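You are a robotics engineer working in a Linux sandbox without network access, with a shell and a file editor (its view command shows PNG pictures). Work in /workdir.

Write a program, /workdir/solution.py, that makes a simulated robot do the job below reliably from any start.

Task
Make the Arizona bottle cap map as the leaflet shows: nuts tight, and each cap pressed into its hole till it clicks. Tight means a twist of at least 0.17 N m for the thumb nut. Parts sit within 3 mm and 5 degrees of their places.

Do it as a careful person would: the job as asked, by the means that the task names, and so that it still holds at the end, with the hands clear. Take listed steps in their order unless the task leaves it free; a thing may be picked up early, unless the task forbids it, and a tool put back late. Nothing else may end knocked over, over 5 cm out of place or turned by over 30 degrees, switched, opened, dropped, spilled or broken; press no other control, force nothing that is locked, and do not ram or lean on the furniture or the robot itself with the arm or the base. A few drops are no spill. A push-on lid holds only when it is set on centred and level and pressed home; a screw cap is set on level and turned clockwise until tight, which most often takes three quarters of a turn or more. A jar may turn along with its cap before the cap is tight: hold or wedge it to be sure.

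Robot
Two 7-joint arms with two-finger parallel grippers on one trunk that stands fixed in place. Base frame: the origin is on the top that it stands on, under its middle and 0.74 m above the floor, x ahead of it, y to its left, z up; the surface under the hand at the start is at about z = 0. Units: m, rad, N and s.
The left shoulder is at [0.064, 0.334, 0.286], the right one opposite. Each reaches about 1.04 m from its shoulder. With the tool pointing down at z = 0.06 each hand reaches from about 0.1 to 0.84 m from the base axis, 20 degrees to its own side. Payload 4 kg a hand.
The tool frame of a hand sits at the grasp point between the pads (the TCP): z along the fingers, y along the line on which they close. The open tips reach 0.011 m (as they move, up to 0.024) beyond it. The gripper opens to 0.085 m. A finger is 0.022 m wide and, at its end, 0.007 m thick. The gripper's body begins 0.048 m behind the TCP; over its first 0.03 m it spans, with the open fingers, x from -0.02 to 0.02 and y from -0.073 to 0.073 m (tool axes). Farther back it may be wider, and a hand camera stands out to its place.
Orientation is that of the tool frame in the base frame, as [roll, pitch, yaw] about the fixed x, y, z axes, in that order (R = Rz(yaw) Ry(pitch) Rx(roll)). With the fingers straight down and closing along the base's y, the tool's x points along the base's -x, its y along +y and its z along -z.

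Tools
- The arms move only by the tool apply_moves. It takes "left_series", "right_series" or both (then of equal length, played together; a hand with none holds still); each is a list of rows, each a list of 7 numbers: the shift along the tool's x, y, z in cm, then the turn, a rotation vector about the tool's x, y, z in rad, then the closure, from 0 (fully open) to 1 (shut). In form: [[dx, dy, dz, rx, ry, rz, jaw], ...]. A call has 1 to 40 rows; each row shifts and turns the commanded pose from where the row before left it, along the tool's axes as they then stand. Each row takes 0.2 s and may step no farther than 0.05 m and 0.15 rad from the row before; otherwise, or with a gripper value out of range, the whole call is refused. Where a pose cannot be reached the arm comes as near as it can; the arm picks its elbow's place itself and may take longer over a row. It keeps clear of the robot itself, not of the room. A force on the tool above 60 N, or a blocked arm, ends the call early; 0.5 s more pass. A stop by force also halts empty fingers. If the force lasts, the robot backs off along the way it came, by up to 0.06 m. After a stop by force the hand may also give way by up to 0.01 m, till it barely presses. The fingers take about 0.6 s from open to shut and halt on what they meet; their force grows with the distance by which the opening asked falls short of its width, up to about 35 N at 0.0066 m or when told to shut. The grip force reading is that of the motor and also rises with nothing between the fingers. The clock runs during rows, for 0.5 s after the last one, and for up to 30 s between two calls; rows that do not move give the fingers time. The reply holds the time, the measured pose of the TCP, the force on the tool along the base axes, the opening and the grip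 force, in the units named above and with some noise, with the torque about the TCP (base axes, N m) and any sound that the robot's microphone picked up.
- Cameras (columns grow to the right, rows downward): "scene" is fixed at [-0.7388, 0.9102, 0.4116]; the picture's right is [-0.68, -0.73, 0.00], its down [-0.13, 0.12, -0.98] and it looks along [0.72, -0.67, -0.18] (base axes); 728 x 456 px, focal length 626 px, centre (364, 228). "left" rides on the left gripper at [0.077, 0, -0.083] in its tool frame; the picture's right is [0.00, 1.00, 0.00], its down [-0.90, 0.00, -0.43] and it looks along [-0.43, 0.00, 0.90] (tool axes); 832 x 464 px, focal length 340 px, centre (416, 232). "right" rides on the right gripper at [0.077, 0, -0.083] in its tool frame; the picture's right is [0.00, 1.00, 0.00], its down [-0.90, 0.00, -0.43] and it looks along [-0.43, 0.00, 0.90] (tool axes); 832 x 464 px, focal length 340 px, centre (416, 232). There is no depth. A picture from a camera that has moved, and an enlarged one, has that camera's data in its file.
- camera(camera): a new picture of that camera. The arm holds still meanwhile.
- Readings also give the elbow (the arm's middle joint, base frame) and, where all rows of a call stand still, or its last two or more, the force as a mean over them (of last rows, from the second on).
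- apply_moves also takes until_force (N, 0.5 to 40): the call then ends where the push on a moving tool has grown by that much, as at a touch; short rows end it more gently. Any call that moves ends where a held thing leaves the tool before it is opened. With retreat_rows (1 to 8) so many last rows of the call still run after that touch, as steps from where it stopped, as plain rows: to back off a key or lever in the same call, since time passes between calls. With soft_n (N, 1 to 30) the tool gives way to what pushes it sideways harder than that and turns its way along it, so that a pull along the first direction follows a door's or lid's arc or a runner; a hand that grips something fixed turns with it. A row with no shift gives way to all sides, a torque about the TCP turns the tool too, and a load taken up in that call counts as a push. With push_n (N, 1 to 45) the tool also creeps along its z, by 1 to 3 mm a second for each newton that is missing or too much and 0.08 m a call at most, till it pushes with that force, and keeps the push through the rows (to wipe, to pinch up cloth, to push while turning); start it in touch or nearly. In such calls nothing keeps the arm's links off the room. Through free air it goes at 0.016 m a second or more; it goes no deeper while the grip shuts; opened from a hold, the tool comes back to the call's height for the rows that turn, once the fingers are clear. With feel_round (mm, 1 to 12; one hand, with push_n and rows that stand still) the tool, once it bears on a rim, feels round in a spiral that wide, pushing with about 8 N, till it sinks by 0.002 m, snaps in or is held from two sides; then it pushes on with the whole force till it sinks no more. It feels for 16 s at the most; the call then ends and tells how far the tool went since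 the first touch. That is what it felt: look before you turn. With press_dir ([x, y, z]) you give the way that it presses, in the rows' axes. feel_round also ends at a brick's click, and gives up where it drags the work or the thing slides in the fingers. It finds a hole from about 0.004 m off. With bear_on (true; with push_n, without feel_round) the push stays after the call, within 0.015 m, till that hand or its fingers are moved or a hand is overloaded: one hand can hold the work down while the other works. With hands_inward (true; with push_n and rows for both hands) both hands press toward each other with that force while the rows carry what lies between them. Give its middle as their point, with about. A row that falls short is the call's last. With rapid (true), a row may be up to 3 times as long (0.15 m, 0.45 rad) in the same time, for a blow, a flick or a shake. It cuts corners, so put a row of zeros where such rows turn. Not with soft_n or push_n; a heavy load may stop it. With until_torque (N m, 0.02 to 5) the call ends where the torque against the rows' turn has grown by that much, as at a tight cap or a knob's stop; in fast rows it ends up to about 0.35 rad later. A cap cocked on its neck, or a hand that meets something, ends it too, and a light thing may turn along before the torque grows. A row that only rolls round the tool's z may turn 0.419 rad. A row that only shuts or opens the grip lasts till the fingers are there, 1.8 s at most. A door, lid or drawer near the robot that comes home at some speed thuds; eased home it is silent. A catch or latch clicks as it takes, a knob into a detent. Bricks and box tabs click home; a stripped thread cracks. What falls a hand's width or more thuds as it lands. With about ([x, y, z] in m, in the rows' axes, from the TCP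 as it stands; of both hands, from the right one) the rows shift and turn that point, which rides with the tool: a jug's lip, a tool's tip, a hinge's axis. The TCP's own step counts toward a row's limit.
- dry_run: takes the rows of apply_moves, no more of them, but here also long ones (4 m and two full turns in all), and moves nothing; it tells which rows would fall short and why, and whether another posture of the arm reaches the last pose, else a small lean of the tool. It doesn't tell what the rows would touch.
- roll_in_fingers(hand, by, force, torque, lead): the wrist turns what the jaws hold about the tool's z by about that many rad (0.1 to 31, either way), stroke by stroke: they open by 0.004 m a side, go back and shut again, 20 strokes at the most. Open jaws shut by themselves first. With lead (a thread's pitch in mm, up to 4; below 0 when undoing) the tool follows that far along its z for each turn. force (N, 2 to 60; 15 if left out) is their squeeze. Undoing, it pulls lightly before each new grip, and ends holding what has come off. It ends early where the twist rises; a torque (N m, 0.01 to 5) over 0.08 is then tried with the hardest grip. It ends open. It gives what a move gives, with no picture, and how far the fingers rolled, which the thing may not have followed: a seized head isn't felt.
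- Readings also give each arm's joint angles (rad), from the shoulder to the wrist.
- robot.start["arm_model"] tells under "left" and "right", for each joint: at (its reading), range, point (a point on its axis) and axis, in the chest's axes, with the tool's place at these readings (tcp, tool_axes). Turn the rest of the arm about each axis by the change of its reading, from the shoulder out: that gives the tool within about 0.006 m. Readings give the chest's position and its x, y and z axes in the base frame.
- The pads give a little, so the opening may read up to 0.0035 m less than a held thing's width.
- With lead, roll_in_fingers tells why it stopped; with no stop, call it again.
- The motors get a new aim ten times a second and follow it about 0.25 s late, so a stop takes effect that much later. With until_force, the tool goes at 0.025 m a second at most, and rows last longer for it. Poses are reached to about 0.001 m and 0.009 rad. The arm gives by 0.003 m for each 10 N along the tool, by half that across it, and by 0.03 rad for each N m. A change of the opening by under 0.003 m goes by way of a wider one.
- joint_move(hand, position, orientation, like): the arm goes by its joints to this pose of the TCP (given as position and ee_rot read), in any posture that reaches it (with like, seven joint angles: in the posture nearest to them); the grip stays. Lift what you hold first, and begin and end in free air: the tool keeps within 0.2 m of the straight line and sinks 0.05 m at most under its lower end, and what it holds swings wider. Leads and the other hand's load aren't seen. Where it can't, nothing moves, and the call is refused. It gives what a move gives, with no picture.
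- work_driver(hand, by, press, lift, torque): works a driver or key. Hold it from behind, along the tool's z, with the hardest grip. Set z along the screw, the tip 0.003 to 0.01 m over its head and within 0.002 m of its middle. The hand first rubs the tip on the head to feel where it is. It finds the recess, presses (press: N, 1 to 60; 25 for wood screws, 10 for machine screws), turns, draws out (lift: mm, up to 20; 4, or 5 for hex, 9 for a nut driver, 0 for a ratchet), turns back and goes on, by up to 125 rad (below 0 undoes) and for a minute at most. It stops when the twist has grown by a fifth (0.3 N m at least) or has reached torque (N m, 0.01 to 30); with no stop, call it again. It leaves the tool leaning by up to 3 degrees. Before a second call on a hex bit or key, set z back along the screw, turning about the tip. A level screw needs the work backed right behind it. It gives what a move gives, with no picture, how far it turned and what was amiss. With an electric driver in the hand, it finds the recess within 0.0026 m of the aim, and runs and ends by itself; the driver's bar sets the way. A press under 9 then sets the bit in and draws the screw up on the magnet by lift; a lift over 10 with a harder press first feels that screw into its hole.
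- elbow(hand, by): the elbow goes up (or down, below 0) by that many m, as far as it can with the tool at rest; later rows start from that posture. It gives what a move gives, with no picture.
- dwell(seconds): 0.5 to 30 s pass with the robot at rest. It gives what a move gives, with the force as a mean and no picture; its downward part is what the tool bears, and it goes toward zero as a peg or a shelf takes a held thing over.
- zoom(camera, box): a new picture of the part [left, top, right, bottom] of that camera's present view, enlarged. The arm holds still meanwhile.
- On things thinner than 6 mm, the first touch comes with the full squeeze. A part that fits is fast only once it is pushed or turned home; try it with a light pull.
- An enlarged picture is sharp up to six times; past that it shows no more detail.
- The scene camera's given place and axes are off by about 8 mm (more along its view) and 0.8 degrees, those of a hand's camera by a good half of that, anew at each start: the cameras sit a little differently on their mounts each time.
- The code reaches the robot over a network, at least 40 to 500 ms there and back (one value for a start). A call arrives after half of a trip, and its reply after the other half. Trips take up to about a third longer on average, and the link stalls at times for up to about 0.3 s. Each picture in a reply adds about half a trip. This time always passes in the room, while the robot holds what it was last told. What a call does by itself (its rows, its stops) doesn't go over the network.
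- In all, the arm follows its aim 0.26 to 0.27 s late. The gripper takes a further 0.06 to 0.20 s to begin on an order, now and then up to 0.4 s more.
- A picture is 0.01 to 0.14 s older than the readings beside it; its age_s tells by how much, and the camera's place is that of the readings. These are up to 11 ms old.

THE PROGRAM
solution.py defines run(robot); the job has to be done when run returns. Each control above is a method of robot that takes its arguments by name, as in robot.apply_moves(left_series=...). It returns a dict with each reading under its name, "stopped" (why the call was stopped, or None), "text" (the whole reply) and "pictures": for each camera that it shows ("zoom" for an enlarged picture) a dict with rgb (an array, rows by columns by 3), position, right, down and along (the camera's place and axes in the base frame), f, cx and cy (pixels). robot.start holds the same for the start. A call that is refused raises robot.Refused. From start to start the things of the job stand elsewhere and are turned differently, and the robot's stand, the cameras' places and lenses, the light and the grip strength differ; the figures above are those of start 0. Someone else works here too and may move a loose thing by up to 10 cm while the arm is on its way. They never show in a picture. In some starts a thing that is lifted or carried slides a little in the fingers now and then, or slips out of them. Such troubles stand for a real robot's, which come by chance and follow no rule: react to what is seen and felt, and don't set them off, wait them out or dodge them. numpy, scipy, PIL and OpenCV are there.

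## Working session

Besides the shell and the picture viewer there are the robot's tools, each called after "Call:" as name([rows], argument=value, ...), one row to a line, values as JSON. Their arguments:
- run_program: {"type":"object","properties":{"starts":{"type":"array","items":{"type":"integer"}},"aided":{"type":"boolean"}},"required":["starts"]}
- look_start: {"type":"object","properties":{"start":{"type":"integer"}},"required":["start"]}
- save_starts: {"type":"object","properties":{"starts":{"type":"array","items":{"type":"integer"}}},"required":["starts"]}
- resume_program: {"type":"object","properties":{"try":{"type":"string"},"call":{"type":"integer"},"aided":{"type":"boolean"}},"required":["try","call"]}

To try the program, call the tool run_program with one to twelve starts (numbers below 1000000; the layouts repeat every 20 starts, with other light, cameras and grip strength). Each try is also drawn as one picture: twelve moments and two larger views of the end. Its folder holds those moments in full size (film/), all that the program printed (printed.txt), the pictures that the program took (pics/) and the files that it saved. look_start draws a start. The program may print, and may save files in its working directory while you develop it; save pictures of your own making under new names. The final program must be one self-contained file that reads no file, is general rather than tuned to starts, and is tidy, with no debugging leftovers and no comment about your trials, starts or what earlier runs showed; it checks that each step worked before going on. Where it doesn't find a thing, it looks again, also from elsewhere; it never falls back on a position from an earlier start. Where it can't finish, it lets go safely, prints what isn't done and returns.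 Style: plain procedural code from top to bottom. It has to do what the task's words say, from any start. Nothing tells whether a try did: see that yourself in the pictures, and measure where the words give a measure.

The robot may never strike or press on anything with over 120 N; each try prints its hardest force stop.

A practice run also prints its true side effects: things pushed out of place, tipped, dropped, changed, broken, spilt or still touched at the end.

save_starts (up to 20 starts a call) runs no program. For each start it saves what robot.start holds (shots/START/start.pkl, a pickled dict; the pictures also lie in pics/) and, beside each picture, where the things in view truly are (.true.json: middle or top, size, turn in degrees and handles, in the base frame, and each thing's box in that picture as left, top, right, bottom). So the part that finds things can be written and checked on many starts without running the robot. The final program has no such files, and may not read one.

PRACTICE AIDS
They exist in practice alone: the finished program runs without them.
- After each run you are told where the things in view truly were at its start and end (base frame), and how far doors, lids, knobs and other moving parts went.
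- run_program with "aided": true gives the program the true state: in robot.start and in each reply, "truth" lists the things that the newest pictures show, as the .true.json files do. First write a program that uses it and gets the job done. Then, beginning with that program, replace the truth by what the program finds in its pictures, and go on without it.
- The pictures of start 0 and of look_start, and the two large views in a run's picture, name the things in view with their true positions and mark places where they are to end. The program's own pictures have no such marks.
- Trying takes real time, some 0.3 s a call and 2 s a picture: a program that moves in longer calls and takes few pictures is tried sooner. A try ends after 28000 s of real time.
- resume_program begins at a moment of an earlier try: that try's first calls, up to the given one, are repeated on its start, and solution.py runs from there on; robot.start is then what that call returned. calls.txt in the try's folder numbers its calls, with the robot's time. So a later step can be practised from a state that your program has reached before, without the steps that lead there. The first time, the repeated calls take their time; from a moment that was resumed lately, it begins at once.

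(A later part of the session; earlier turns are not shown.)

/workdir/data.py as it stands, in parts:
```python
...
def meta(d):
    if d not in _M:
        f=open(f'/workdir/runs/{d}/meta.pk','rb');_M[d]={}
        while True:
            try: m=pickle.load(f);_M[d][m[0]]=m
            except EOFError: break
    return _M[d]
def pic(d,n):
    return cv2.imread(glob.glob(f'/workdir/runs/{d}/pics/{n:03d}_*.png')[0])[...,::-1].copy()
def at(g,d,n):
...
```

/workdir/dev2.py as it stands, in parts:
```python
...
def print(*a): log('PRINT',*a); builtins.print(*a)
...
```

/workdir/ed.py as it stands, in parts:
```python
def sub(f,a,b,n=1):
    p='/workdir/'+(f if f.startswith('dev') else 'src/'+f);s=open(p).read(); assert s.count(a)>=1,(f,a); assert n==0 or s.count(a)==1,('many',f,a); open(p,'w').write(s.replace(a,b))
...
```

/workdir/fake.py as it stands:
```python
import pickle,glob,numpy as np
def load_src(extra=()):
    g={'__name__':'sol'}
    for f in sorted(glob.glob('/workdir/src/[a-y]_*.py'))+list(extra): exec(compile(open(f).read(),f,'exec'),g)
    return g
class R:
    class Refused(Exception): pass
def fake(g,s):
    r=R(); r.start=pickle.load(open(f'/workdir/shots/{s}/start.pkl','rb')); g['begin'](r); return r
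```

```bash
cd /workdir; cat src/k_plan.py src/l_hold.py
```

```text
# ---------------------------------------------------------------- planning grips

def rate(hand, tcp, tool, opening, closed, but=None, hover=HOVER):
    """The cost of working at each tool pose, coming down from above, and the posture to come from."""
    cost = np.full(len(tcp), np.inf)
    above = np.zeros((len(tcp), 7))
    balls = np.vstack([finger_balls(width) for width in (opening, (opening + closed) / 2, closed)])
    fingers = np.minimum(finger_clearance(tcp, tool, balls, but), finger_clearance(tcp + hover * UP, tool, balls, but))
    for swing in (0.0, 0.5, -0.5):
        tried = np.flatnonzero((fingers > 0.0005) & (cost > 0.8))
        if not len(tried):
            break
        total, gaps = 0, np.inf
        for height in (0, hover):
            joints, awkward = postures(hand, tcp[tried] + height * UP, tool[tried], swing)
            gaps = np.minimum(gaps, clearance(hand, joints, opening, REST[other_hand(hand)]))
            total = total + awkward / 2
        total = np.where(gaps > 0.004, total + 50 * np.maximum(0, 0.025 - gaps), np.inf)
        better = total < cost[tried]
        cost[tried[better]], above[tried[better]] = total[better], joints[better]
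    return cost + 400 * np.maximum(0, 0.002 - fingers), above


def cheapest(hand, tcp, tool, opening, closed, extra=0.0, but=None, hover=HOVER):
    """The best of several tool poses for one hand."""
    cost, above = rate(hand, tcp, tool, opening, closed, but, hover)
    cost = cost + extra + 0.06 * np.abs(above - joints_of(hand)).max(1)
    i = cost.argmin()
    return {"cost": cost[i], "hand": hand, "tcp": tcp[i], "tool": tool[i], "above": above[i],
            "opening": opening, "index": i}


def on_peg(part):
    return part["kind"] == "cap" and support(part["centre"]) == PEG_TOP


def grips(part, leans):
    """Tool poses that take a part across its round side, with their leans."""
    kind, axis = part["kind"], part["axis"]
    depth = 0.0062 if on_peg(part) else min(half_height(kind, axis) - TIPS_ABOVE_FOOT[kind], 0.007)
    sides = SIDES if abs(axis[2]) > 0.97 else np.arctan2(axis[1], axis[0]) + np.array([0, np.pi])
    side, lean = (v.ravel() for v in np.meshgrid(sides, leans))
    tool = tool_axes(side, lean)
    inset = np.interp(np.abs(lean), [0, 0.17, 0.45, 0.8, 1.05], [0.011, 0.010, 0.005, 0, -0.004])
    corner = part["centre"] - depth * UP - (np.sign(lean) * inset)[:, None] * heading(side)
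    tips = corner + 0.011 * np.sign(lean)[:, None] * tool[:, :, 0]
    return tips - tip_reach(2 * SIZE[kind][0]) * tool[:, :, 2], tool, lean


def upright_lean(kind, axis):
    """The lean of the tool at which a part stands upright, for its axis in the tool frame. A spacer has no wrong end."""
    ends = 2 if kind == "spacer" else 1
    return wrap(ends * (np.arctan2(axis[..., 0], -axis[..., 2]) - LEAN_RANGE.mean())) / ends + LEAN_RANGE.mean()


def plan_grip(hand, part, leans=(0.0,)):
    width = 2 * SIZE[part["kind"]][0]
    tcp, tool, lean = grips(part, leans)
    needed = upright_lean(part["kind"], part["axis"] @ tool)
    left_over = np.abs(needed - np.clip(needed, *LEAN_RANGE))
    return cheapest(hand, tcp, tool, width + 0.012, width, 0.8 * np.abs(lean) + 2 * np.maximum(0, left_over - 0.35), part)


def plan_put(hand, kind, seat):
    """How to work on a part at a place from straight above."""
    width = 2 * SIZE[kind][0]
    tcp = seat + (tip_reach(width) + (0.002 if kind == "cap" else -0.002)) * UP
    return cheapest(hand, np.tile(tcp, (len(SIDES), 1)), tool_axes(SIDES), width + 0.008, width)


def best_grip(name, seat):
    """The part to take next and the plan for it; direct if the same grip can put it on its seat."""
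    parts = [part for part in world["loose"] if part["name"] == name]
    onward = {hand: plan_put(hand, kind_of(name), seat)["cost"] + 0.15 * (not at_rest(other_hand(hand))) for hand in HANDS}
    plans = [dict(plan_grip(hand, part), part=part, direct=True) for part in parts for hand in HANDS
             if part["axis"][2] > 0.97 and np.isfinite(onward[hand])]
    best = min(plans, key=lambda plan: plan["cost"] + onward[plan["hand"]], default=None)
    if best is None or best["cost"] + onward[best["hand"]] > 3.5:
        plans = [dict(plan_grip(hand, part, LEANS), part=part, direct=False) for part in parts for hand in HANDS]
        other = min(plans, key=lambda plan: plan["cost"])
        if best is None or other["cost"] + min(onward.values()) + 1.5 < best["cost"] + onward[best["hand"]]:
            best = other
    if np.isinf(best["cost"]):
        raise Trouble(f"no hand can get at a {name} part")
    return best


def free_spots(on_pegs):
    """Clear and level places at the height of their floor, or the empty pegs."""
    if on_pegs:
        return [np.append(at[:2], top) for at, _, top in world["posts"]["pegs"] if not is_taken(at, 0.025)]
    spots = level_grid((0.14, -0.46), (0.52, world["map"][1] + 0.1), 0.015, 0).reshape(-1, 3)
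    spots[:, 2] = support(spots)
    around = spots[:, None] + np.vstack([radius * heading(SIDES) for radius in (0.008, 0.016, 0.024, 0.032)]) + 0.005 * UP
    level = (support(around) == spots[:, 2:]).all(1) & (spots[:, 2] <= PLAQUE_TOP)
    return list(spots[level & (from_kit(around).min(1) > 0.004) & (from_room(spots) > 0.04)])


def plan_set_down(held, seat):
    """How to set the held part down as upright as may be, where it can be taken again for its seat."""
    hand, kind, axis = held["hand"], kind_of(held["name"]), held["turn"][:, 2]
    needed, width = upright_lean(kind, axis), 2 * SIZE[kind][0]
    leans = np.clip(needed, *LEAN_RANGE) * (np.array([1, 0.8, 0.55]) if abs(needed) > 0.2 else np.ones(1))
    side, lean = (v.ravel() for v in np.meshgrid(SIDES, leans))
    tool = tool_axes(side, lean)
    balls = finger_balls(width)
    fingers = (carried(balls, -tool @ held["centre"], tool)[..., 2] - balls[:, 3]).min(1)
    feet = np.array([half_height(kind, turn @ axis) for turn in tool])
    onward = {name: plan_put(name, kind, seat)["cost"] for name in HANDS}
    plans = []
    for on_pegs in (True, False)[kind != "cap" or abs(needed - leans[0]) > 0.3:]:
        spots = sorted(free_spots(on_pegs), key=lambda spot: np.linalg.norm(spot[:2] - [0.33, seat[1] - 0.15]))
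        for spot in spots[::max(1, len(spots) // 20)]:
            tcp = spot + np.outer(feet if on_pegs else np.maximum(feet, 0.002 - fingers), UP) - tool @ held["centre"]
            plan = cheapest(hand, tcp, tool, width + 0.01, width, 3 * np.maximum(0, np.abs(needed - lean) - 0.2))
            part = {"name": held["name"], "kind": kind, "centre": spot + half_height(kind, UP) * UP, "axis": UP}
            again = min(plan_grip(name, part)["cost"] + onward[name] for name in HANDS) if np.isfinite(plan["cost"]) else 0
            plans.append(dict(plan, part=part, cost=plan["cost"] + min(again, 6) + 2 * (not on_pegs)))
    best = min(plans, key=lambda plan: plan["cost"], default={"cost": np.inf})
    if np.isinf(best["cost"]):
        raise Trouble(f"there is no room to set the {held['name']} part down")
    return best


def plan_roll(hand, seat):
    """The posture above a nut from which the hand can roll clockwise the farthest, and that angle."""
    plan = plan_put(hand, "nut", seat)
    joints = np.tile(postures(hand, plan["tcp"][None], plan["tool"][None], plan["above"][2])[0], (55, 1))
    _, axes, _, tool = forward(hand, joints[0])
    joints[:, 6] = np.linspace(-2.7, 2.7, 55) * np.sign(axes[0, 6] @ tool[0, :, 2])
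    gaps = clearance(hand, joints, plan["opening"], REST[other_hand(hand)])
    _, first, last = max((min(gaps[first:last + 1].min(), 0.018) * 250 + 0.1 * (last - first) - 0.02 * abs(first + last - 54), first, last)
                         for first in range(55) for last in range(first + 8, min(first + 37, 55)))
    return np.append(plan["above"][:6], joints[first, 6]), 0.1 * (last - first)


# ---------------------------------------------------------------- taking and holding parts

def go_above(plan):
    make_room(plan["hand"])
    if not world["held"]:
        set_jaws(plan["hand"], plan["opening"])
    travel(plan["hand"], plan["above"])


def hold(hand, name, centre, turn, balls):
    """Note where a thing sits in the hand; balls (x, y, z, radius) cover it in its own frame."""
    tcp, tool = pose_of(hand)
    centre, turn = (centre - tcp) @ tool, tool.T @ turn
    world["held"] = {"hand": hand, "name": name, "centre": centre, "turn": turn,
                     "balls": [(*(centre + turn @ ball[:3]), ball[3]) for ball in np.array(balls, float)]}


def let_go(hand, opening, height=HOVER):
    world["held"] = None
    set_jaws(hand, opening)
    lift(hand, height)


def forget(part):
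    world["loose"] = [other for other in world["loose"] if other is not part]


def look_again(hand, part):
    """See a part anew from above it, and return it as it is now, or None where it has gone."""
    forget(part)
    seen = identify(snap(hand, part["centre"], 0.085), part["centre"], 0.022, [part["name"]], part["axis"])
    if seen:
        world["loose"].append(seen)
    else:
        world["lost at"].append(part["centre"])
    return seen


def pick(part, plan):
    """Go down around a part, grip it and lift it. Tells whether the hand has it."""
    hand, tcp, tool, kind = plan["hand"], plan["tcp"], plan["tool"], part["kind"]
    settle(hand, tcp + 0.022 * UP, tool)
    if slide(hand, tcp, tool, step=0.003, until_force=4)["stopped"] and pose_of(hand)[0][2] > tcp[2] + 0.002:
        lift(hand, HOVER - 0.01)
        return False
    settle(hand, tcp, tool)
    rim = on_peg(part) or part["axis"][2] < 0.97
    set_jaws(hand, 0.0 if kind != "cap" else 0.027 if rim else 0.0235)
    width = reading(hand, "gripper_width") - 2 * SIZE[kind][0]
    if is_empty(hand) or width > 0.0032 or width < (-0.0016 if on_peg(part) else -0.0065 if kind == "cap" else -0.003):
        let_go(hand, plan["opening"])
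        return False
    forget(part)
    at, tool = pose_of(hand)
    across = tool[:, 1]
    hold(hand, part["name"], part["centre"] + across * ((at - part["centre"]) @ across),
         with_axis(unit(part["axis"] - across * (part["axis"] @ across))), [(0, 0, 0, SIZE[kind][0] + 0.002)])
    try:
        lift(hand, 0.012, step=0.003)
    except Trouble:
        world["lost at"].pop()
        world["loose"].append(part)
        let_go(hand, plan["opening"], HOVER - 0.012)
        return False
    lift(hand, HOVER - 0.012)
    return True


def refit_held():
    """See how the part sits between the fingers, since it may have slid."""
    held = world["held"]
    tcp, tool = pose_of(held["hand"])
    view = in_tool_frame(snap(held["hand"], tcp + tool @ held["centre"], 0.055))
    outline, slack = part_outline(kind_of(held["name"])), np.array([0.001, 0.0004, 0.001, 0.02, 0.06, 1e-4])
    fits = []
    for sunk, tipped in ((0, 0), (0.004, 0), (0, 0.4), (0, -0.4), (0.004, 0.4), (0.004, -0.4)):
        centre, turn, score = fit_outline([view], outline, held["centre"] - sunk * UP @ tool,
                                          Rotation.from_rotvec([0, tipped, 0]).as_matrix() @ held["turn"], slack, (0.003, 0.0015, 0.0008))
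        fits.append((score - 0.04 * bool(sunk or tipped), centre, turn))
    score, centre, turn = max(fits, key=lambda fit: fit[0])
    if score > 0.25:
        held.update(centre=centre, turn=turn)


def set_down(seat):
    """Set the held part down so that it can be taken anew."""
    refit_held()
    plan = plan_set_down(world["held"], seat)
    go_above(plan)
    settle(plan["hand"], plan["tcp"] + 0.014 * UP, plan["tool"])
    slide(plan["hand"], plan["tcp"] - 0.0015 * UP, plan["tool"], step=0.0015, until_force=3)
    world["loose"].append(plan["part"])
    let_go(plan["hand"], plan["opening"])


def fetch(name, seat):
    """Get a part upright into a hand that can put it on its seat, setting it down on the way where one grip cannot do both."""
    for _ in range(14):
        find_missing(name)
        plan = best_grip(name, seat)
        go_above(plan)
        thought, part = plan["part"], look_again(plan["hand"], plan["part"])
        if part is None or np.linalg.norm(part["centre"] - thought["centre"]) > 0.004 or part["axis"] @ thought["axis"] < 0.97:
            continue
        if pick(part, dict(plan, tcp=plan["tcp"] + part["centre"] - thought["centre"])):
            if plan["direct"]:
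                return plan["hand"]
            set_down(seat)
    raise Trouble(f"no {name} part could be picked up")


def lower(seat, height, force, most_lean):
    """Lower the held part upright from a height onto its seat, and tell how far above the seat it stopped."""
    held = world["held"]
    hand, (_, tool) = held["hand"], pose_of(held["hand"])
    side = np.arctan2(tool[1, 0], tool[0, 0])
    settle(hand, seat + height * UP - tool_axes(side) @ held["centre"], tool_axes(side))
    refit_held()
    lean = upright_lean(kind_of(held["name"]), held["turn"][:, 2])
    if abs(lean) > most_lean:
        raise Trouble(f"the {held['name']} part sits aslant in the fingers")
    tool = tool_axes(side, lean if abs(lean) > 0.07 else 0.0)
    tcp = seat - tool @ held["centre"]
    settle(hand, tcp + height * UP, tool)
    slide(hand, tcp - 0.003 * UP, tool, step=0.001, until_force=force)
    return pose_of(hand)[0][2] - tcp[2]
```

```bash
cd /workdir; cat src/m_steps.py src/y_begin.py src/z_main.py
```

```text
# ---------------------------------------------------------------- the steps of the leaflet

def mark_fitted(name, place):
    world["fitted"].append((name, place))
    set_map(world["map"])


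def find_stud(hand, place):
    """Shift the map by where a close picture shows one of its studs."""
    top = placed(world["map"], STUDS[place], STUD_TOP)
    centre, _, score = fit_outline([snap(hand, top - 0.005 * UP, 0.04)], lambda eye: bare_stud(eye, place), top, np.eye(3),
                                   np.array([0.003, 0.003, 1e-6, 1e-6, 1e-6, 1e-6]), (0.003, 0.0015, 0.0008, 0.0005))
    if score < 0.2:
        raise Trouble("a stud is not where it was")
    set_map(world["map"] + [*(centre - top)[:2], 0])


def follow_map(hand):
    """Correct the map's pose by the cutout's holes in the hand's picture."""
    pose, score = fit_board([snap(hand)], cutout_outline, world["map"], MAP_TOP)
    if score < 0.2:
        raise Trouble("the map is not where it was")
    set_map(pose)


def seen_on_seat(hand, name, place):
    """The part as a close picture shows it on its seat, or None."""
    seat = seat_of(name, place)
    view = snap(hand, seat, 0.06)
    part = fit_part([view], kind_of(name), seat, UP)
    return part if part["score"] > 0.25 and name_by_tone(part["kind"], tone_of(view, part)) == name else None


def fit_spacer(name, place):
    hand = fetch(name, seat_of(name, place))
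    go_above(plan_put(hand, name, seat_of(name, place)))
    find_stud(hand, place)
    if lower(seat_of(name, place), 0.034, 5, 0.2) > 0.003:
        raise Trouble("the spacer does not slide down its stud")
    let_go(hand, 0.028, 0.05)
    if not seen_on_seat(hand, name, place):
        world["lost at"].append(seat_of(name, place))
        raise Trouble("the spacer is not on its stud")
    mark_fitted(name, place)


def plan_cutout():
    """A hand, and two holes for its fingers, that serve both where the cutout lies and on the map."""
    centre, turn = world["cutout"]
    plans = []
    for hand in HANDS:
        for first, second in [pair[::order] for pair in HOLE_PAIRS for order in (1, -1)]:
            line = HOLES[second] - HOLES[first]
            apart, tool = np.linalg.norm(line), tool_axes(np.arctan2(line[1], line[0]) + np.pi / 2)
            tcp = np.append(HOLES[first] + line / 2, tip_reach(apart - 0.0094))
            at = centre + turn @ tcp
            take = cheapest(hand, np.array([[*at[:2], max(at[2], support(at) + tcp[2]) + 0.004]]), (turn @ tool)[None], apart - 0.0094, apart - 0.0094)
            put = cheapest(hand, placed(world["map"], tcp[None, :2], STUD_TOP + tcp[2]), (about_z(world["map"][2]) @ tool)[None], apart, apart)
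            plans.append(dict(take, cost=take["cost"] + put["cost"] + 0.3 * (apart < 0.05), grip=(tcp, tool), put=put))
    best = min(plans, key=lambda plan: plan["cost"])
    if np.isinf(best["cost"]):
        raise Trouble("no hand can carry the cutout to the plaque")
    return best


def take_cutout(plan):
    """Put the fingers through two holes, pinch the wood between them and lift the cutout."""
    hand, opening = plan["hand"], plan["opening"]
    go_above(plan)
    centre, turn, score = fit_cutout(snap(hand), *world["cutout"], (0.004, 0.002, 0.001))
    if score < 0.3:
        raise Trouble("the cutout is not where it was")
    tcp, tool = centre + turn @ plan["grip"][0], turn @ plan["grip"][1]
    settle(hand, tcp - 0.007 * tool[:, 2], tool)
    slide(hand, tcp + 0.0062 * tool[:, 2], tool, step=0.001, until_force=3)
    if (pose_of(hand)[0] - tcp) @ tool[:, 2] < 0.004:
        raise Trouble("the fingers do not go into the cutout's holes")
    set_jaws(hand, opening - 0.004)
    slide(hand, tcp + 0.011 * tool[:, 2], tool, step=0.001, until_force=3)
    set_jaws(hand, 0.0)
    if abs(reading(hand, "gripper_width") - (opening - 0.0075)) > 0.005:
        let_go(hand, opening)
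        raise Trouble("the fingers do not hold the cutout")
    hold(hand, "cutout", centre, turn, [(x, y, 0, 0.016) for x in np.linspace(-0.085, 0.085, 7) for y in np.linspace(-0.104, 0.104, 8)])
    slide(hand, np.array([*tcp[:2], max(centre[2] + 0.045, 0.095) + plan["grip"][0][2]]), about_z(flat_pose(centre, turn)[2]) @ plan["grip"][1], step=0.008)
    del world["blocks"]["cutout"]


def lower_cutout(pose, top, height):
    """Lower the held cutout level to a pose, and tell how far above it stopped."""
    held = world["held"]
    hand = held["hand"]
    for look in (True, False):
        tool = about_z(pose[2]) @ held["turn"].T
        tcp = np.append(pose[:2], top) - tool @ held["centre"]
        settle(hand, tcp + height * UP, tool)
        if look:
            centre, turn, score = fit_cutout(in_tool_frame(snap(hand)), held["centre"], held["turn"], (0.004, 0.002, 0.001))
            held.update({"centre": centre, "turn": turn} if score > 0.3 else {})
    slide(hand, tcp - 0.004 * UP, tool, step=0.001, until_force=6)
    return pose_of(hand)[0][2] - tcp[2]


def fit_cutout_on_studs(name, place):
    locate_map()
    locate_cutout()
    plan = plan_cutout()
    hand = plan["hand"]
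    try:
        take_cutout(plan)
        travel(hand, plan["put"]["above"])
        if lower_cutout(world["map"], MAP_TOP, 0.025) > 0.003:
            lift(hand, HOVER - 0.015)
            travel(hand, plan["above"])
            pose = world["blocks"]["rest"][0]
            lower_cutout(pose, CUTOUT_TOP_ON_REST, 0.025)
            let_go(hand, plan["opening"] - 0.001)
            set_cutout(np.append(pose[:2], CUTOUT_TOP_ON_REST), about_z(pose[2]))
            raise Trouble("the cutout does not go onto the studs")
    finally:
        if world["lost at"] and "cutout" not in world["blocks"]:
            set_cutout(np.append(world["lost at"].pop()[:2], STUD_TOP), world["cutout"][1])
    let_go(hand, plan["opening"] - 0.001, 0.09)
    centre, turn, score = fit_cutout(snap(hand), np.append(world["map"][:2], MAP_TOP), about_z(world["map"][2]), (0.004, 0.002, 0.001))
    set_cutout(centre, turn)
    if score < 0.3 or abs(centre[2] - MAP_TOP) > 0.003 or turn[2, 2] < 0.999:
        raise Trouble("the cutout does not lie flat on the spacers")
    mark_fitted(name, place)


def roll(hand, angle, step, **options):
    """Roll the tool clockwise about its z, following the thread down as it does."""
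    count = int(abs(angle) / step) + 1
    return play(hand, [[0, 0, max(angle, 0) / count * THREAD_PITCH / (2 * np.pi), 0, 0, angle / count]] * count, **options)


def screw_down(hand, stroke):
    """Run the nut in the fingers down its stud stroke by stroke, then tighten it. Tells whether it got tight."""
    width, (_, start) = 2 * SIZE["nut"][0], pose_of(hand)
    squeeze, seated = width - 0.003, False
    for _ in range(int(75 / stroke)):
        set_jaws(hand, 0.0 if seated else squeeze)
        if reading(hand, "gripper_width") < width - 0.0022:
            return False
        stopped = roll(hand, 0.8 if seated else stroke, 0.025 if seated else 0.3, until_torque=TIGHT if seated else 0.12)["stopped"]
        set_jaws(hand, width + 0.009)
        if stopped and seated:
            return True
        seated = bool(stopped)
        rolled = Rotation.from_matrix(start.T @ pose_of(hand)[1]).as_rotvec()[2]
        roll(hand, -stroke / 2 - wrap(rolled - stroke / 2), 0.41)
    return False


def touch(hand, point, force):
    """Press the shut finger tips down on a point, and tell the height at which they meet that force."""
    tool = pose_of(hand)[1]
    tool, tcp = tool_axes(np.arctan2(tool[1, 0], tool[0, 0])), point + tip_reach(0) * UP
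    set_jaws(hand, 0.0)
    settle(hand, tcp + 0.008 * UP, tool)
    slide(hand, tcp - (0.003 + 0.0004 * force) * UP, tool, step=0.001, until_force=force)
    return pose_of(hand)[0][2] - tip_reach(0)


def fit_nut(name, place):
    hand = fetch(name, seat_of(name, place))
    above, stroke = plan_roll(hand, seat_of(name, place))
    travel(hand, above)
    follow_map(hand)
    find_stud(hand, place)
    if lower(seat_of(name, place), 0.017, 4, 0.1) > 0.0078:
        raise Trouble("the nut does not go onto its stud")
    world["held"] = None
    tight = screw_down(hand, stroke)
    let_go(hand, 0.036, 0.05)
    follow_map(hand)
    top = seat_of(name, place) + SIZE[name][1] / 2 * UP
    if not tight or touch(hand, top, 3) > top[2] + 0.0015:
        world["lost at"].append(top)
        raise Trouble("the nut is not screwed down")
    lift(hand, 0.05)
    mark_fitted(name, place)


def fit_cap(name, place):
    hand = fetch(name, seat_of(name, place))
    go_above(plan_put(hand, "cap", seat_of(name, place)))
    follow_map(hand)
    world["clicked"] = False
    lower(seat_of(name, place), 0.018, 2, 0.3)
    let_go(hand, 0.038, 0.035)
    cap = seen_on_seat(hand, name, place)
    if cap:
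        touch(hand, seat_of(name, place) + SIZE["cap"][1] / 2 * UP, 18)
        lift(hand, 0.05)
    if not world["clicked"]:
        world["lost at"].append(seat_of(name, place))
        raise Trouble("the cap has not clicked into its hole")
    mark_fitted(name, place)


def begin(robot):
    """Start with cautious guesses for the room, until it has been seen."""
    world.clear()
    world.update({"robot": robot, "reply": robot.start, "asked opening": dict.fromkeys(HANDS, FULL_OPEN),
                  "mount": {hand: np.zeros(6) for hand in HANDS}, "blocks": {}, "posts": {"pegs": [], "map": []},
                  "loose": [], "held": None, "fitted": [], "lost at": [], "clicked": False, "random": np.random.default_rng(0),
                  "back wall": 0.635, "side wall": -0.47, "leaflet": (np.array([0.40, 0.05, 0.0]), 0.35)})
    world["bases"] = {hand: np.array(robot.start["arm_model"][hand]["point"][0][:2]) for hand in HANDS}


def rise():
    """Draw both hands up and back, clear of the work."""
    for hand in HANDS:
        x, y, z = pose_of(hand)[0]
        slide(hand, np.array([min(x, 0.42), max(y, -0.38), max(z, 0.35)]))


# ---------------------------------------------------------------- the job

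def back_off(seat):
    """After trouble: raise the hands from the work, and set down a part that is still held."""
    for hand in HANDS:
        if pose_of(hand)[0][2] < 0.1:
            if not world["held"] and not is_empty(hand):
                set_jaws(hand, min(reading(hand, "gripper_width") + 0.008, FULL_OPEN))
            lift(hand, 0.05)
    if world["held"] and world["held"]["name"] != "cutout":
        set_down(seat)


def attempt(step, name, place):
    """Do a step; where it goes wrong, look at the map again and try anew."""
    for tries in range(8):
        try:
            if tries:
                back_off(seat_of(name if name != "cutout" else "nut", place))
                locate_map()
            return step(name, place)
        except Missing:
            raise
        except Trouble as trouble:
            print(f"{name} {place + 1}: {trouble}")
    raise Trouble("too many tries went wrong")


def run(robot):
    begin(robot)
    steps = {"spacer": fit_spacer, "cutout": fit_cutout_on_studs, "nut": fit_nut}
    try:
        survey()
        for group in (("spacer",), ("cutout",), ("nut",), ("white", "red", "yellow"), ("blue",)):
            todo = [(name, place) for name, place in STEPS if name in group]
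            for name, place in sorted(todo, key=lambda step: -seat_of(*step)[1]):
                attempt(steps.get(name, fit_cap), name, place)
    except Trouble as trouble:
        print("Stopped:", trouble)
    for hand in HANDS:
        make_room(hand)
    left = [f"{name} {place + 1}" for name, place in STEPS if (name, place) not in world["fitted"]]
    print("Not done: " + ", ".join(left) if left else "The map is finished.")
```

```bash
cd /workdir; cat src/h_parts.py src/j_stock.py; ls runs/026_start3/pics | grep png | head -30 | tr '\n' ' '; python3 -c "
from data import *
print(sorted(meta('026_start3'))[:30])"; cat pv.py
```

```text
# ---------------------------------------------------------------- loose parts

def support(points):
    """The height of what lies under points."""
    height = np.zeros(np.shape(points)[:-1])
    for pose, half, top in world["blocks"].values():
        inside = (np.abs(turned(points[..., :2] - pose[:2], -pose[2])) < half).all(-1)
        height = np.where(inside, np.maximum(height, top), height)
    for at, radius, top in world["posts"]["pegs"]:
        height = np.where(np.linalg.norm(points[..., :2] - at[:2], axis=-1) < radius, top, height)
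    return height


def is_taken(points, margin):
    """Whether points lie at a part that is already known."""
    known = [part["centre"] for part in world["loose"]] + [at for at, _, _ in world["posts"]["map"]]
    return np.any([np.linalg.norm(points[..., :2] - at[:2], axis=-1) < margin for at in known], axis=0)


def odd_spots(views, low, high, cell=0.002):
    """A grid over the surfaces, and how much the colour at each point stands out from its surroundings."""
    grid = level_grid(low, high, cell, 0)
    grid[..., 2] = cv2.GaussianBlur(support(grid), (0, 0), 3) + 0.009
    total, count = 0, 0
    for view in views:
        logs = np.log(sample(view, grid) + 15)
        tones = np.dstack([logs[..., 1] - logs[..., 0], 0.6 * (logs[..., 1] - logs[..., 2]), 0.25 * logs[..., 1] - 1.1])
        usual = cv2.medianBlur(np.clip(128 + 160 * tones, 0, 255).astype(np.uint8), 25)
        odd = np.minimum(np.linalg.norm(tones - (usual - 127.5) / 160, axis=-1), 0.25)
        seen = cv2.resize(np.float32(~hidden(view["at"], grid[::4, ::4])), odd.shape[::-1]) * sample(view, grid, unblocked(view))
        seen = cv2.erode(seen, np.ones((7, 7)))
        total = total + seen * cv2.GaussianBlur(cv2.morphologyEx(cv2.GaussianBlur(odd, (0, 0), 1), cv2.MORPH_OPEN, np.ones((5, 5))), (0, 0), 2)
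        count = count + seen
    return grid, total / np.maximum(count, 1)


def half_height(kind, axis):
    """How far a part reaches below its centre."""
    radius, z = np.array(PROFILES[kind]).T / 1000
    return (radius * np.hypot(*axis[:2]) - z * axis[2]).max()


def resting_axes(kind):
    """The ways in which a part can lie: upright, upside down, propped on an edge or on its side."""
    tilts = {"spacer": ((0.55, 6), (1.57, 16)), "nut": ((0.55, 6), (1.57, 16), (2.6, 6)), "cap": ((0.4, 6), (2.75, 6))}
    leaning = [np.cos(tilt) * UP + np.sin(tilt) * out for tilt, count in tilts[kind]
               for out in heading(np.arange(count) * 2 * np.pi / count)]
    return [UP, *([-UP] * (kind != "spacer")), *leaning]


def best_place(view, field, pixels, allowed, kind, axis, near):
    """The allowed pixel at which the outline of a part best lies on the edges of a shrunken picture."""
    scale = field.shape[1] / view["rgb"].shape[1]
    turn = with_axis(axis)
    points, tangents = part_outline(kind)((view["at"] - near) @ turn)
    points, origin = near + points @ turn.T, project(view, near)
    along = unit(project(view, points + 0.0005 * unit(tangents) @ turn.T) - project(view, points))
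    score = match(field, (project(view, points) - origin)[:, ::-1] * scale, along * [1, -1])
    score[~allowed] = -1
    return pixels.reshape(-1, 2)[score.argmax()], score.max()


def fit_part(views, kind, centre, axis):
    """Fit a part that rests on something, and rate the fit."""
    level = abs(axis[2]) > 0.99
    slack = np.array([0.01, 0.01, *([1e-5, 1e-4, 1e-4, 1e-4] if level else [0.0003, 0.1, 0.1, 0.1])])
    centre, turn, score = fit_outline(views, part_outline(kind), centre, with_axis(axis), slack, (0.003, 0.0015, 0.0008))
    return {"kind": kind, "centre": centre, "axis": axis if level else turn[:, 2], "score": score - (0 if level else 0.08)}


def find_part(view, kind, near, spread):
    """The best fit of a kind of part within spread of a point in a picture."""
    scale = min(1, (near - view["at"]) @ view["axes"][:, 2] / view["f"] / 0.0006)
    image, free = (cv2.resize(v, None, fx=scale, fy=scale, interpolation=cv2.INTER_AREA) for v in (view["rgb"], unblocked(view)))
    field = edge_field(image, 1.0, 0.03) * cv2.erode(free, np.ones((3, 3)))
    pixels = (np.dstack(np.mgrid[:field.shape[0], :field.shape[1]][::-1]) + 0.5) / scale
    places = on_level(view, pixels, near[2])
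    allowed = (np.linalg.norm(places - near, axis=-1) < spread) & ~is_taken(places, 0.01)
    guesses = [(axis, *best_place(view, field, pixels, allowed, kind, axis, near)) for axis in resting_axes(kind)]
    guesses = guesses[:1] + sorted(guesses[1:], key=lambda guess: -guess[2])[:4]
    fits = []
    for axis, pixel, _ in guesses:
        around = on_level(view, pixel, near[2]) + 0.008 * np.vstack([heading(SIDES), 0 * UP])
        for floor in np.unique(support(around)):
            fits.append(fit_part([view], kind, on_level(view, pixel, floor + half_height(kind, axis)), axis))
    return max(fits, key=lambda fit: fit["score"])



def kind_of(name):
    return name if name in SIZE else "cap"


def tone_of(view, part):
    """How yellow and how red a part looks, going by its more colourful half, since glare washes colours out."""
    radii = np.sqrt(np.linspace(0.05, 0.65, 8)) * SIZE[part["kind"]][0]
    logs = np.log(sample(view, part["centre"] + radii[:, None, None] * (heading(SIDES) @ view["axes"].T)) + 15).reshape(-1, 3)
    tones = np.column_stack([logs[:, 1] - logs[:, 2], logs[:, 0] - logs[:, 1]])
    return np.median(tones[np.argsort(np.linalg.norm(tones, axis=1))[len(tones) // 2:]], axis=0)


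def name_by_tone(kind, tone):
    """The part of a kind that has such a tone, or None."""
    misses = {name: from_segment(tone, 0.35 * np.array(usual), 2 * np.array(usual)) / (1 + np.linalg.norm(usual) / 2)
              for name, usual in TONES.items() if kind_of(name) == kind}
    name = min(misses, key=misses.get)
    return name if misses[name] < 0.25 else None


def thread_down(view, nut, former):
    """The axis of a nut, pointing away from its threaded end. Where no end shows, as it was thought to be before."""
    toward = unit(view["at"] - nut["centre"])
    shown = nut["axis"] * np.sign(nut["axis"] @ toward)
    if shown @ toward < 0.3:
        return shown if shown @ former > 0 else -shown
    _, _, score = fit_outline([view], lambda _: raised(circle(0, 0.0032, 32), 0), nut["centre"] + SIZE["nut"][1] / 2 * shown,
                              with_axis(shown), np.array([5e-4, 5e-4, 5e-4, 1e-4, 1e-4, 1e-4]), (0.0012,))
    return -shown if score > 0.35 else shown


def identify(view, near, spread, names, former=UP):
    """The part, of those named, that a picture shows within spread of a point, or None."""
    found = []
    for kind in sorted({kind_of(name) for name in names}):
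        part = find_part(view, kind, near, spread)
        part["name"] = name_by_tone(kind, tone_of(view, part))
        if part["name"] in names and part["score"] > 0.3 and not is_taken(part["centre"], 0.008):
            found.append(dict(part, axis=thread_down(view, part, former)) if kind == "nut" else part)
    return max(found, key=lambda part: part["score"], default=None)

# ---------------------------------------------------------------- taking stock

def missing():
    """The names of the parts that are neither fitted nor known to lie somewhere."""
    wanted = Counter(name for name, place in STEPS if (name, place) not in world["fitted"] and name != "cutout")
    return list(wanted - Counter(part["name"] for part in world["loose"]))


def calibrate(hand, views):
    """Add close views of the caps from four sides to those of a hand, and fit its camera's mount to them."""
    pose, _, _ = world["blocks"]["tray"]
    target = np.array([pose[0] + 0.03, pose[1] + 0.04 * (hand == "left"), CAP_TOP_ON_PEG])
    for side, lean in ((0, 0), (90, LENS_TILT), (180, 0), (-90, 0)):
        sides = np.radians(side + np.arange(-30, 31, 15))
        if np.isfinite(plan_look(hand, target, 0.2, sides, [lean])[1]):
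            views.append(snap(look_at(target, 0.2, [hand], sides=sides, leans=[lean])))
    if not fit_mount(hand, [view for view in views if view["hand"] == hand]):
        raise Trouble(f"the {hand} camera could not be calibrated")


def list_caps(views):
    """Note the caps that stand on the tray's pegs, with the pegs and pins."""
    rings = np.vstack([rings_in(view) for view in views])
    pose, _, _ = world["blocks"]["tray"]
    world["loose"], world["posts"]["pegs"], world["posts"]["pins"] = [], [], []
    for at in placed(pose, level_grid((-0.096, -0.124), (0.1, 0.13), (0.064, 0.062), 0)[..., :2].reshape(-1, 2), CAP_TOP_ON_PEG):
        near = rings[np.linalg.norm(rings - at, axis=1) < 0.012]
        if len(near) < 2:
            world["posts"]["pins"].append((at, 0.003, PEG_TOP))
            continue
        cap = {"kind": "cap", "centre": np.median(near, axis=0) - SIZE["cap"][1] / 2 * UP, "axis": UP}
        tones = [tone_of(view, cap) for view in views if in_sight(view, cap["centre"] + 0.016 * heading(SIDES)).all()]
        names = Counter(name_by_tone("cap", tone) for tone in sorted(tones, key=np.linalg.norm)[len(tones) // 2:])
        world["posts"]["pegs"].append((cap["centre"], PEG_RADIUS, PEG_TOP))
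        world["loose"] += [dict(cap, name=name) for name, _ in names.most_common(1) if name]


def is_open(points):
    """Whether a part could lie at points and be seen there."""
    gaps = [from_room(points)] + [from_post(points, base, 0.045, 0.3) for base in world["bases"].values()]
    return np.minimum.reduce(gaps) > 0


def standing_out(views, count):
    """Places that stand out from their surroundings and that nothing known explains, the plainest first."""
    grid, odd = odd_spots(views, *AREA)
    spots = grid[tuple(peaks(odd, 6, 0.06).T)]
    pose, half, _ = world["blocks"]["cutout"]
    holes = np.linalg.norm(spots[:, None, :2] - placed(pose, HOLES), axis=-1).min(1) < 0.018
    clutter = spots[:, 1] > max(pose[1], world["map"][1]) + 0.18
    return spots[is_open(spots) & ~is_taken(spots, 0.018) & ~holes & ~clutter][:count]


def inspect(spots, spread):
    """Look closely at places for the missing parts, taking first those that are in sight."""
    spots = list(spots)
    while spots and missing():
        spot = spots.pop(next((i for i, spot in enumerate(spots[:10]) if watcher(spot)), 0))
        if spread < 0.02 and is_taken(spot, 0.014):
            continue
        if watcher(spot) or any(np.isfinite(plan_look(hand, spot, 0.26)[1]) for hand in HANDS):
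            part = identify(close_up(spot, 2 * spread + 0.045), spot, spread, missing())
            world["loose"] += [part] if part else []


def sweep(middle, reach):
    """Places that cover the surfaces within reach of a point, the nearest first."""
    spots = level_grid(middle[:2] - 0.72, middle[:2] + 0.72, 0.06, 0).reshape(-1, 3)
    spots[:, 2] = support(spots) + 0.006
    away = np.linalg.norm(spots[:, :2] - middle[:2], axis=1)
    inside = (spots[:, :2] > AREA[0]).all(1) & (spots[:, :2] < AREA[1]).all(1) & is_open(spots) & (away < reach)
    return spots[inside][np.argsort(away[inside])]


def find_missing(name):
    """Look for parts that have gone astray: close to where they went, then all over."""
    while world["lost at"]:
        spots = sweep(world["lost at"].pop(), 0.125)
        if missing() and len(spots):
            inspect(spots[:1], 0.045)
        if missing() and len(spots):
            inspect(standing_out([snap(look_at(spots[0], 0.3))], 8), 0.015)
            inspect(spots[1:], 0.045)
        if missing():
            inspect(standing_out(overview(), 25), 0.015)
    if not any(part["name"] == name for part in world["loose"]):
        inspect(standing_out(overview(), 25), 0.015)
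        inspect(sweep(world["blocks"]["tray"][0], 0.65), 0.045)
    if not any(part["name"] == name for part in world["loose"]):
        raise Missing(f"no {name} part is to be seen")


def survey():
    """Find the room, the boards and the parts, and calibrate both cameras."""
    rise()
    views = overview()
    for hand in HANDS:
        fit_mount(hand, [view for view in views if view["hand"] == hand])
    find_room(views)
    tray, _ = search_outline(views, polygon(rectangle(TRAY_HALF), 0.003), TRAY_TOP, *AREA, np.radians(np.arange(-45, 45, 1.5)))
    cutout, _ = search_cutout(views, CUTOUT_TOP_ON_REST)
    world["blocks"].update(tray=(tray, TRAY_HALF, TRAY_TOP), rest=(cutout, CUTOUT_HALF, CUTOUT_TOP_ON_REST - CUTOUT_THICKNESS))
    set_cutout(np.append(cutout[:2], CUTOUT_TOP_ON_REST), about_z(cutout[2]))
    set_map(search_map(views))
    for hand in HANDS:
        calibrate(hand, views)
    list_caps(views)
    inspect(standing_out(views[:len(OVERVIEW)], 25), 0.015)
    locate_map()


000_left.png 000_right.png 000_scene.png 008_left.png 011_left.png 014_left.png 018_right.png 021_right.png 024_right.png 027_right.png 029_right.png 032_right.png 038_left.png 041_left.png 044_left.png 046_left.png 047_zoom.png 050_zoom.png 051_zoom.png 052_zoom.png 054_zoom.png 055_zoom.png 058_zoom.png 061_zoom.png 063_left.png 065_zoom.png 068_zoom.png 070_zoom.png 074_zoom.png 090_zoom.png [6, 8, 10, 13, 15, 17, 19, 21, 23, 27, 29, 31, 33, 34, 36, 37, 38, 40, 41, 43, 45, 47, 49, 51, 53, 56, 71, 72, 74, 75]
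import sys
from data import *
cols=int(sys.argv[1]);f=float(sys.argv[2]);ims=[]
for a in sys.argv[3:]:
    if 'start' in a: d=a;continue
    im=cv2.resize(pic(d,int(a)),None,fx=f,fy=f,interpolation=cv2.INTER_AREA); cv2.putText(im,d[4:].replace('start','s')+' '+a,(3,12),0,0.45,(0,255,0),1); ims.append(im)
save('a.png',grid(ims,cols))
```

```bash
cd /workdir; python3 - <<'E'
from ed import *
sub('data.py',"""    return cv2.imread(glob.glob(f'/workdir/runs/{d}/pics/{n:03d}_*.png')[0])[...,::-1].copy()""",
"""    fs=sorted((f for f in glob.glob(f'/workdir/runs/{d}/pics/*.png') if '/000_' not in f),key=lambda f:int(f.split('/')[-1].split('_')[0]))
    assert len(fs)==len(meta(d)),(len(fs),len(meta(d)))
    return cv2.imread(fs[sorted(meta(d)).index(n)])[...,::-1].copy()""")
E
cat ed.py; for s in 3 5 12 17; do ls runs/026_start$s/pics/*.png | wc -l; python3 -c "
from data import *
print(len(meta('026_start$s')))"; done
```

```text
def sub(f,a,b,n=1):
    p='/workdir/'+(f if f.startswith('dev') else 'src/'+f);s=open(p).read(); assert s.count(a)>=1,(f,a); assert n==0 or s.count(a)==1,('many',f,a); open(p,'w').write(s.replace(a,b))
def fn(f,name,new):
    import re
    p='/workdir/src/'+f;s=open(p).read();m=re.search(r'^def %s\(.*?(?=^def |\Z)'%name,s,re.S|re.M);assert m,name
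    open(p,'w').write(s[:m.start()]+(new.strip('\n')+'\n\n\n' if new.strip() else '')+s[m.end():])
201
198
71
68
104
101
295
292
  File "<stdin>", line 2, in <module>
  File "/workdir/ed.py", line 2, in sub
    p='/workdir/'+(f if f.startswith('dev') else 'src/'+f);s=open(p).read(); assert s.count(a)>=1,(f,a); assert n==0 or s.count(a)==1,('many',f,a); open(p,'w').write(s.replace(a,b))
                                                             ~~~~^^^
FileNotFoundError: [Errno 2] No such file or directory: '/workdir/src/data.py'
```

```bash
cd /workdir; python3 - <<'E'
s=open('data.py').read()
s=s.replace("""    return cv2.imread(glob.glob(f'/workdir/runs/{d}/pics/{n:03d}_*.png')[0])[...,::-1].copy()""",
"""    fs=sorted((f for f in glob.glob(f'/workdir/runs/{d}/pics/*.png') if '/000_' not in f),key=lambda f:int(f.split('/')[-1].split('_')[0]))
    assert len(fs)==len(meta(d)),(len(fs),len(meta(d)))
    return cv2.imread(fs[sorted(meta(d)).index(n)])[...,::-1].copy()""")
open('data.py','w').write(s)
E
cat lv.sh; grep -n "identify" runs/026_start17/log.txt | sed -n '1,200p' | cut -c1-170 | tail -32 | head -12; echo; grep -n "identify" runs/026_start3/log.txt | tail -3 | cut -c1-170; ls old; cat e8lib.py | head -80
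```

```text
#!/bin/bash
# lv.sh dir from to : log lines by call number, without the roll strokes
awk -v a=${2:-0} -v b=${3:-99999} '$1>=a && $1<=b' /workdir/runs/$1/log.txt | grep -v '\. \.   ! .* g [0-9]\+\.[0-9]  $' | sed 's/  */ /g; s/\[ /[/g; s/ \]/]/g; s/ \. \./ ../; s/\b0\.\([0-9]\)/.\1/g' | cut -c1-${W:-190}
403: 589  828.0 . = identify V589 [ 0.2429 -0.366   0.009 ] 0.0220 [spacer] [ 0.9991  0.0429 -0.0037] -> None 
405: 591  830.7 . . = identify V591 [ 0.2429 -0.366   0.006 ] 0.0450 [spacer] -> spacer([ 0.2427 -0.3662  0.009 ][-1.   -0.04 -0.  ] 0.45) 
407: 594  834.5 . = identify V594 [ 0.2427 -0.3662  0.009 ] 0.0220 [spacer] [-0.999  -0.0447 -0.0029] -> None 
409: 596  837.1 . . = identify V596 [ 0.2427 -0.3662  0.006 ] 0.0450 [spacer] -> spacer([ 0.2425 -0.3663  0.009 ][-1.   -0.04  0.  ] 0.46) 
411: 599  841.0 . = identify V599 [ 0.2425 -0.3663  0.009 ] 0.0220 [spacer] [-0.9991 -0.0434  0.0022] -> None 
413: 601  843.7 . . = identify V601 [ 0.2425 -0.3663  0.006 ] 0.0450 [spacer] -> spacer([ 0.2427 -0.3662  0.009 ][-1.   -0.05  0.  ] 0.46) 
415: 604  847.4 . = identify V604 [ 0.2427 -0.3662  0.009 ] 0.0220 [spacer] [-0.9989 -0.0468  0.0015] -> None 
417: 606  850.0 . . = identify V606 [ 0.2427 -0.3662  0.006 ] 0.0450 [spacer] -> spacer([ 0.2425 -0.3662  0.009 ][1.   0.05 0.  ] 0.42) 
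419: 609  853.8 . = identify V609 [ 0.2425 -0.3662  0.009 ] 0.0220 [spacer] [0.9989 0.0465 0.0035] -> None 
421: 611  856.4 . . = identify V611 [ 0.2425 -0.3662  0.006 ] 0.0450 [spacer] -> spacer([ 0.2427 -0.3662  0.009 ][-1.   -0.05 -0.  ] 0.45) 
423: 614  860.2 . = identify V614 [ 0.2427 -0.3662  0.009 ] 0.0220 [spacer] [-0.999  -0.0452 -0.0012] -> None 
431: 624  873.9 . . = identify V624 [ 0.2427 -0.3662  0.006 ] 0.0450 [spacer] -> spacer([ 0.2426 -0.3661  0.009 ][-1.   -0.04  0.  ] 0.47) 

616:1955 2527.3 . = identify V1955 [0.4292 0.0676 0.0411] 0.0220 [yellow] [0. 0. 1.] -> yellow([0.4291 0.0673 0.0411] 0.44) 
619:1969 2542.2 . = identify V1969 [0.4291 0.0673 0.0411] 0.0220 [yellow] [0. 0. 1.] -> yellow([0.4291 0.0675 0.0411] 0.45) 
622:1984 2558.3 . = identify V1984 [0.4291 0.0675 0.0411] 0.0220 [yellow] [0. 0. 1.] -> yellow([0.4292 0.0674 0.0411] 0.44) 
src1
STUD5=np.array([(0.4323,0.1693),(0.4305,0.0303),(0.2345,0.0938)])
def setup5(robot):
    begin(robot)
    world.update({"back wall":0.685,"side wall":-0.525,"leaflet":(np.array([0.483,0.073,0]),0.215)})
    world["blocks"]={"plaque":(np.array([0.325,0.113,np.radians(-91)]),PLAQUE_HALF,0.02),"tray":(np.array([0.333,-0.205,0]),np.array([0.123,0.15]),0.01),"cutout":(np.array([0.329,0.378,np.radians(-85)]),np.array([0.101,0.12]),0.044)}
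    world["posts"]={"pegs":[(np.array([0.237+0.064*i,-0.081-0.062*j]),0.002,0.018) for i in range(4) for j in range(5)]}
def held(h,name):
    at,T=pose_of(h); keep(name,snap(h,at+0.02*T[:,2],0.06)); pickle.dump((at,T),open(name+'.pose','wb'))
def P(kind,x,y,z): return dict(kind=kind,centre=np.array([x,y,z]),axis=UP)
def pick(part,to,leans=(0.0,)):
    pl=min((plan_grip(h,part,leans) for h in HANDS),key=lambda p:p['cost']+plan_put(p['hand'],part['kind'],to)['cost'])
    assert pl['cost']<9
    h,tcp,T=pl['hand'],pl['tcp'],pl['tool']
    make_room(h); set_jaws(h,pl['opening']); travel(h,pl['above']); settle(h,tcp+0.02*UP,T); settle(h,tcp,T); show(h,'down')
    set_jaws(h,0); show(h,'shut'); at,T=pose_of(h)
    slide(h,tcp+0.06*UP,T); show(h,'lifted')
    return h,T.T@(part['centre']-at),np.arcsin(T[2,0])
def carry(h,grip,lean,to):
    T=tool_axes(SIDES,lean); pl=cheapest(h,to-T@grip,T,0.04,0.03); assert pl['cost']<9
    travel(h,pl['above']); return pl['tcp'],pl['tool']
def cutout():
    h='left'; make_room(h)
    pose=np.array([0.329,0.378,np.radians(-85)])
    mid=HOLES[[5,6]].mean(0)
    tcp=placed(pose,mid,0.044+tip_reach(0.045))
    T=tool_axes([pose[2]+np.pi/2,pose[2]-np.pi/2]); pl=cheapest(h,np.tile(tcp+0.005*UP,(2,1)),T,0.045,0.04); T=pl['tool']; log(pl)
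    set_jaws(h,0.044); travel(h,pl['above']); settle(h,tcp+0.005*UP,T); held(h,'cu0')
    slide(h,tcp-0.0062*UP,T,step=0.001,until_force=3); show(h,'in')
    set_jaws(h,0.040); show(h,'40')
    slide(h,tcp-0.011*UP,T,step=0.001,until_force=3); show(h,'in2')
    set_jaws(h,0); show(h,'shut'); held(h,'cu1')
    slide(h,tcp+0.04*UP,T,step=0.01); show(h,'up'); keep('cu2',snap(h)); pickle.dump(pose_of(h),open('cu2.pose','wb'))
    s=least_squares(lambda p:(placed(p,STUDS)-STUD5).ravel(),[0.33,0.11,-1.57]); log('map pose',s.x,s.fun)
    T2=Rotation.from_rotvec(UP*(s.x[2]-pose[2])).as_matrix()@T
    tcp=placed(s.x,mid,STUD_TOP+0.006-0.011+tip_reach(0.04))
    slide(h,tcp+0.04*UP,T2); settle(h,tcp+0.004*UP,T2); show(h,'over'); keep('cu3',snap(h)); pickle.dump(pose_of(h),open('cu3.pose','wb'))
    slide(h,tcp-0.02*UP,T2,step=0.001,until_force=6); show(h,'down'); log('want z',tcp[2]-0.015)
    set_jaws(h,0.043); show(h,'open'); slide(h,pose_of(h)[0]+0.10*UP,step=0.02); show(h,'off'); keep('cu4',snap(h))
def resumed(robot):
    if 'arm_model' not in robot.start or 'left' not in robot.start.get('pictures',{}):
        st=dict(ST0); st.update({k:v for k,v in robot.start.items() if k!='pictures'}); robot.start=st
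```

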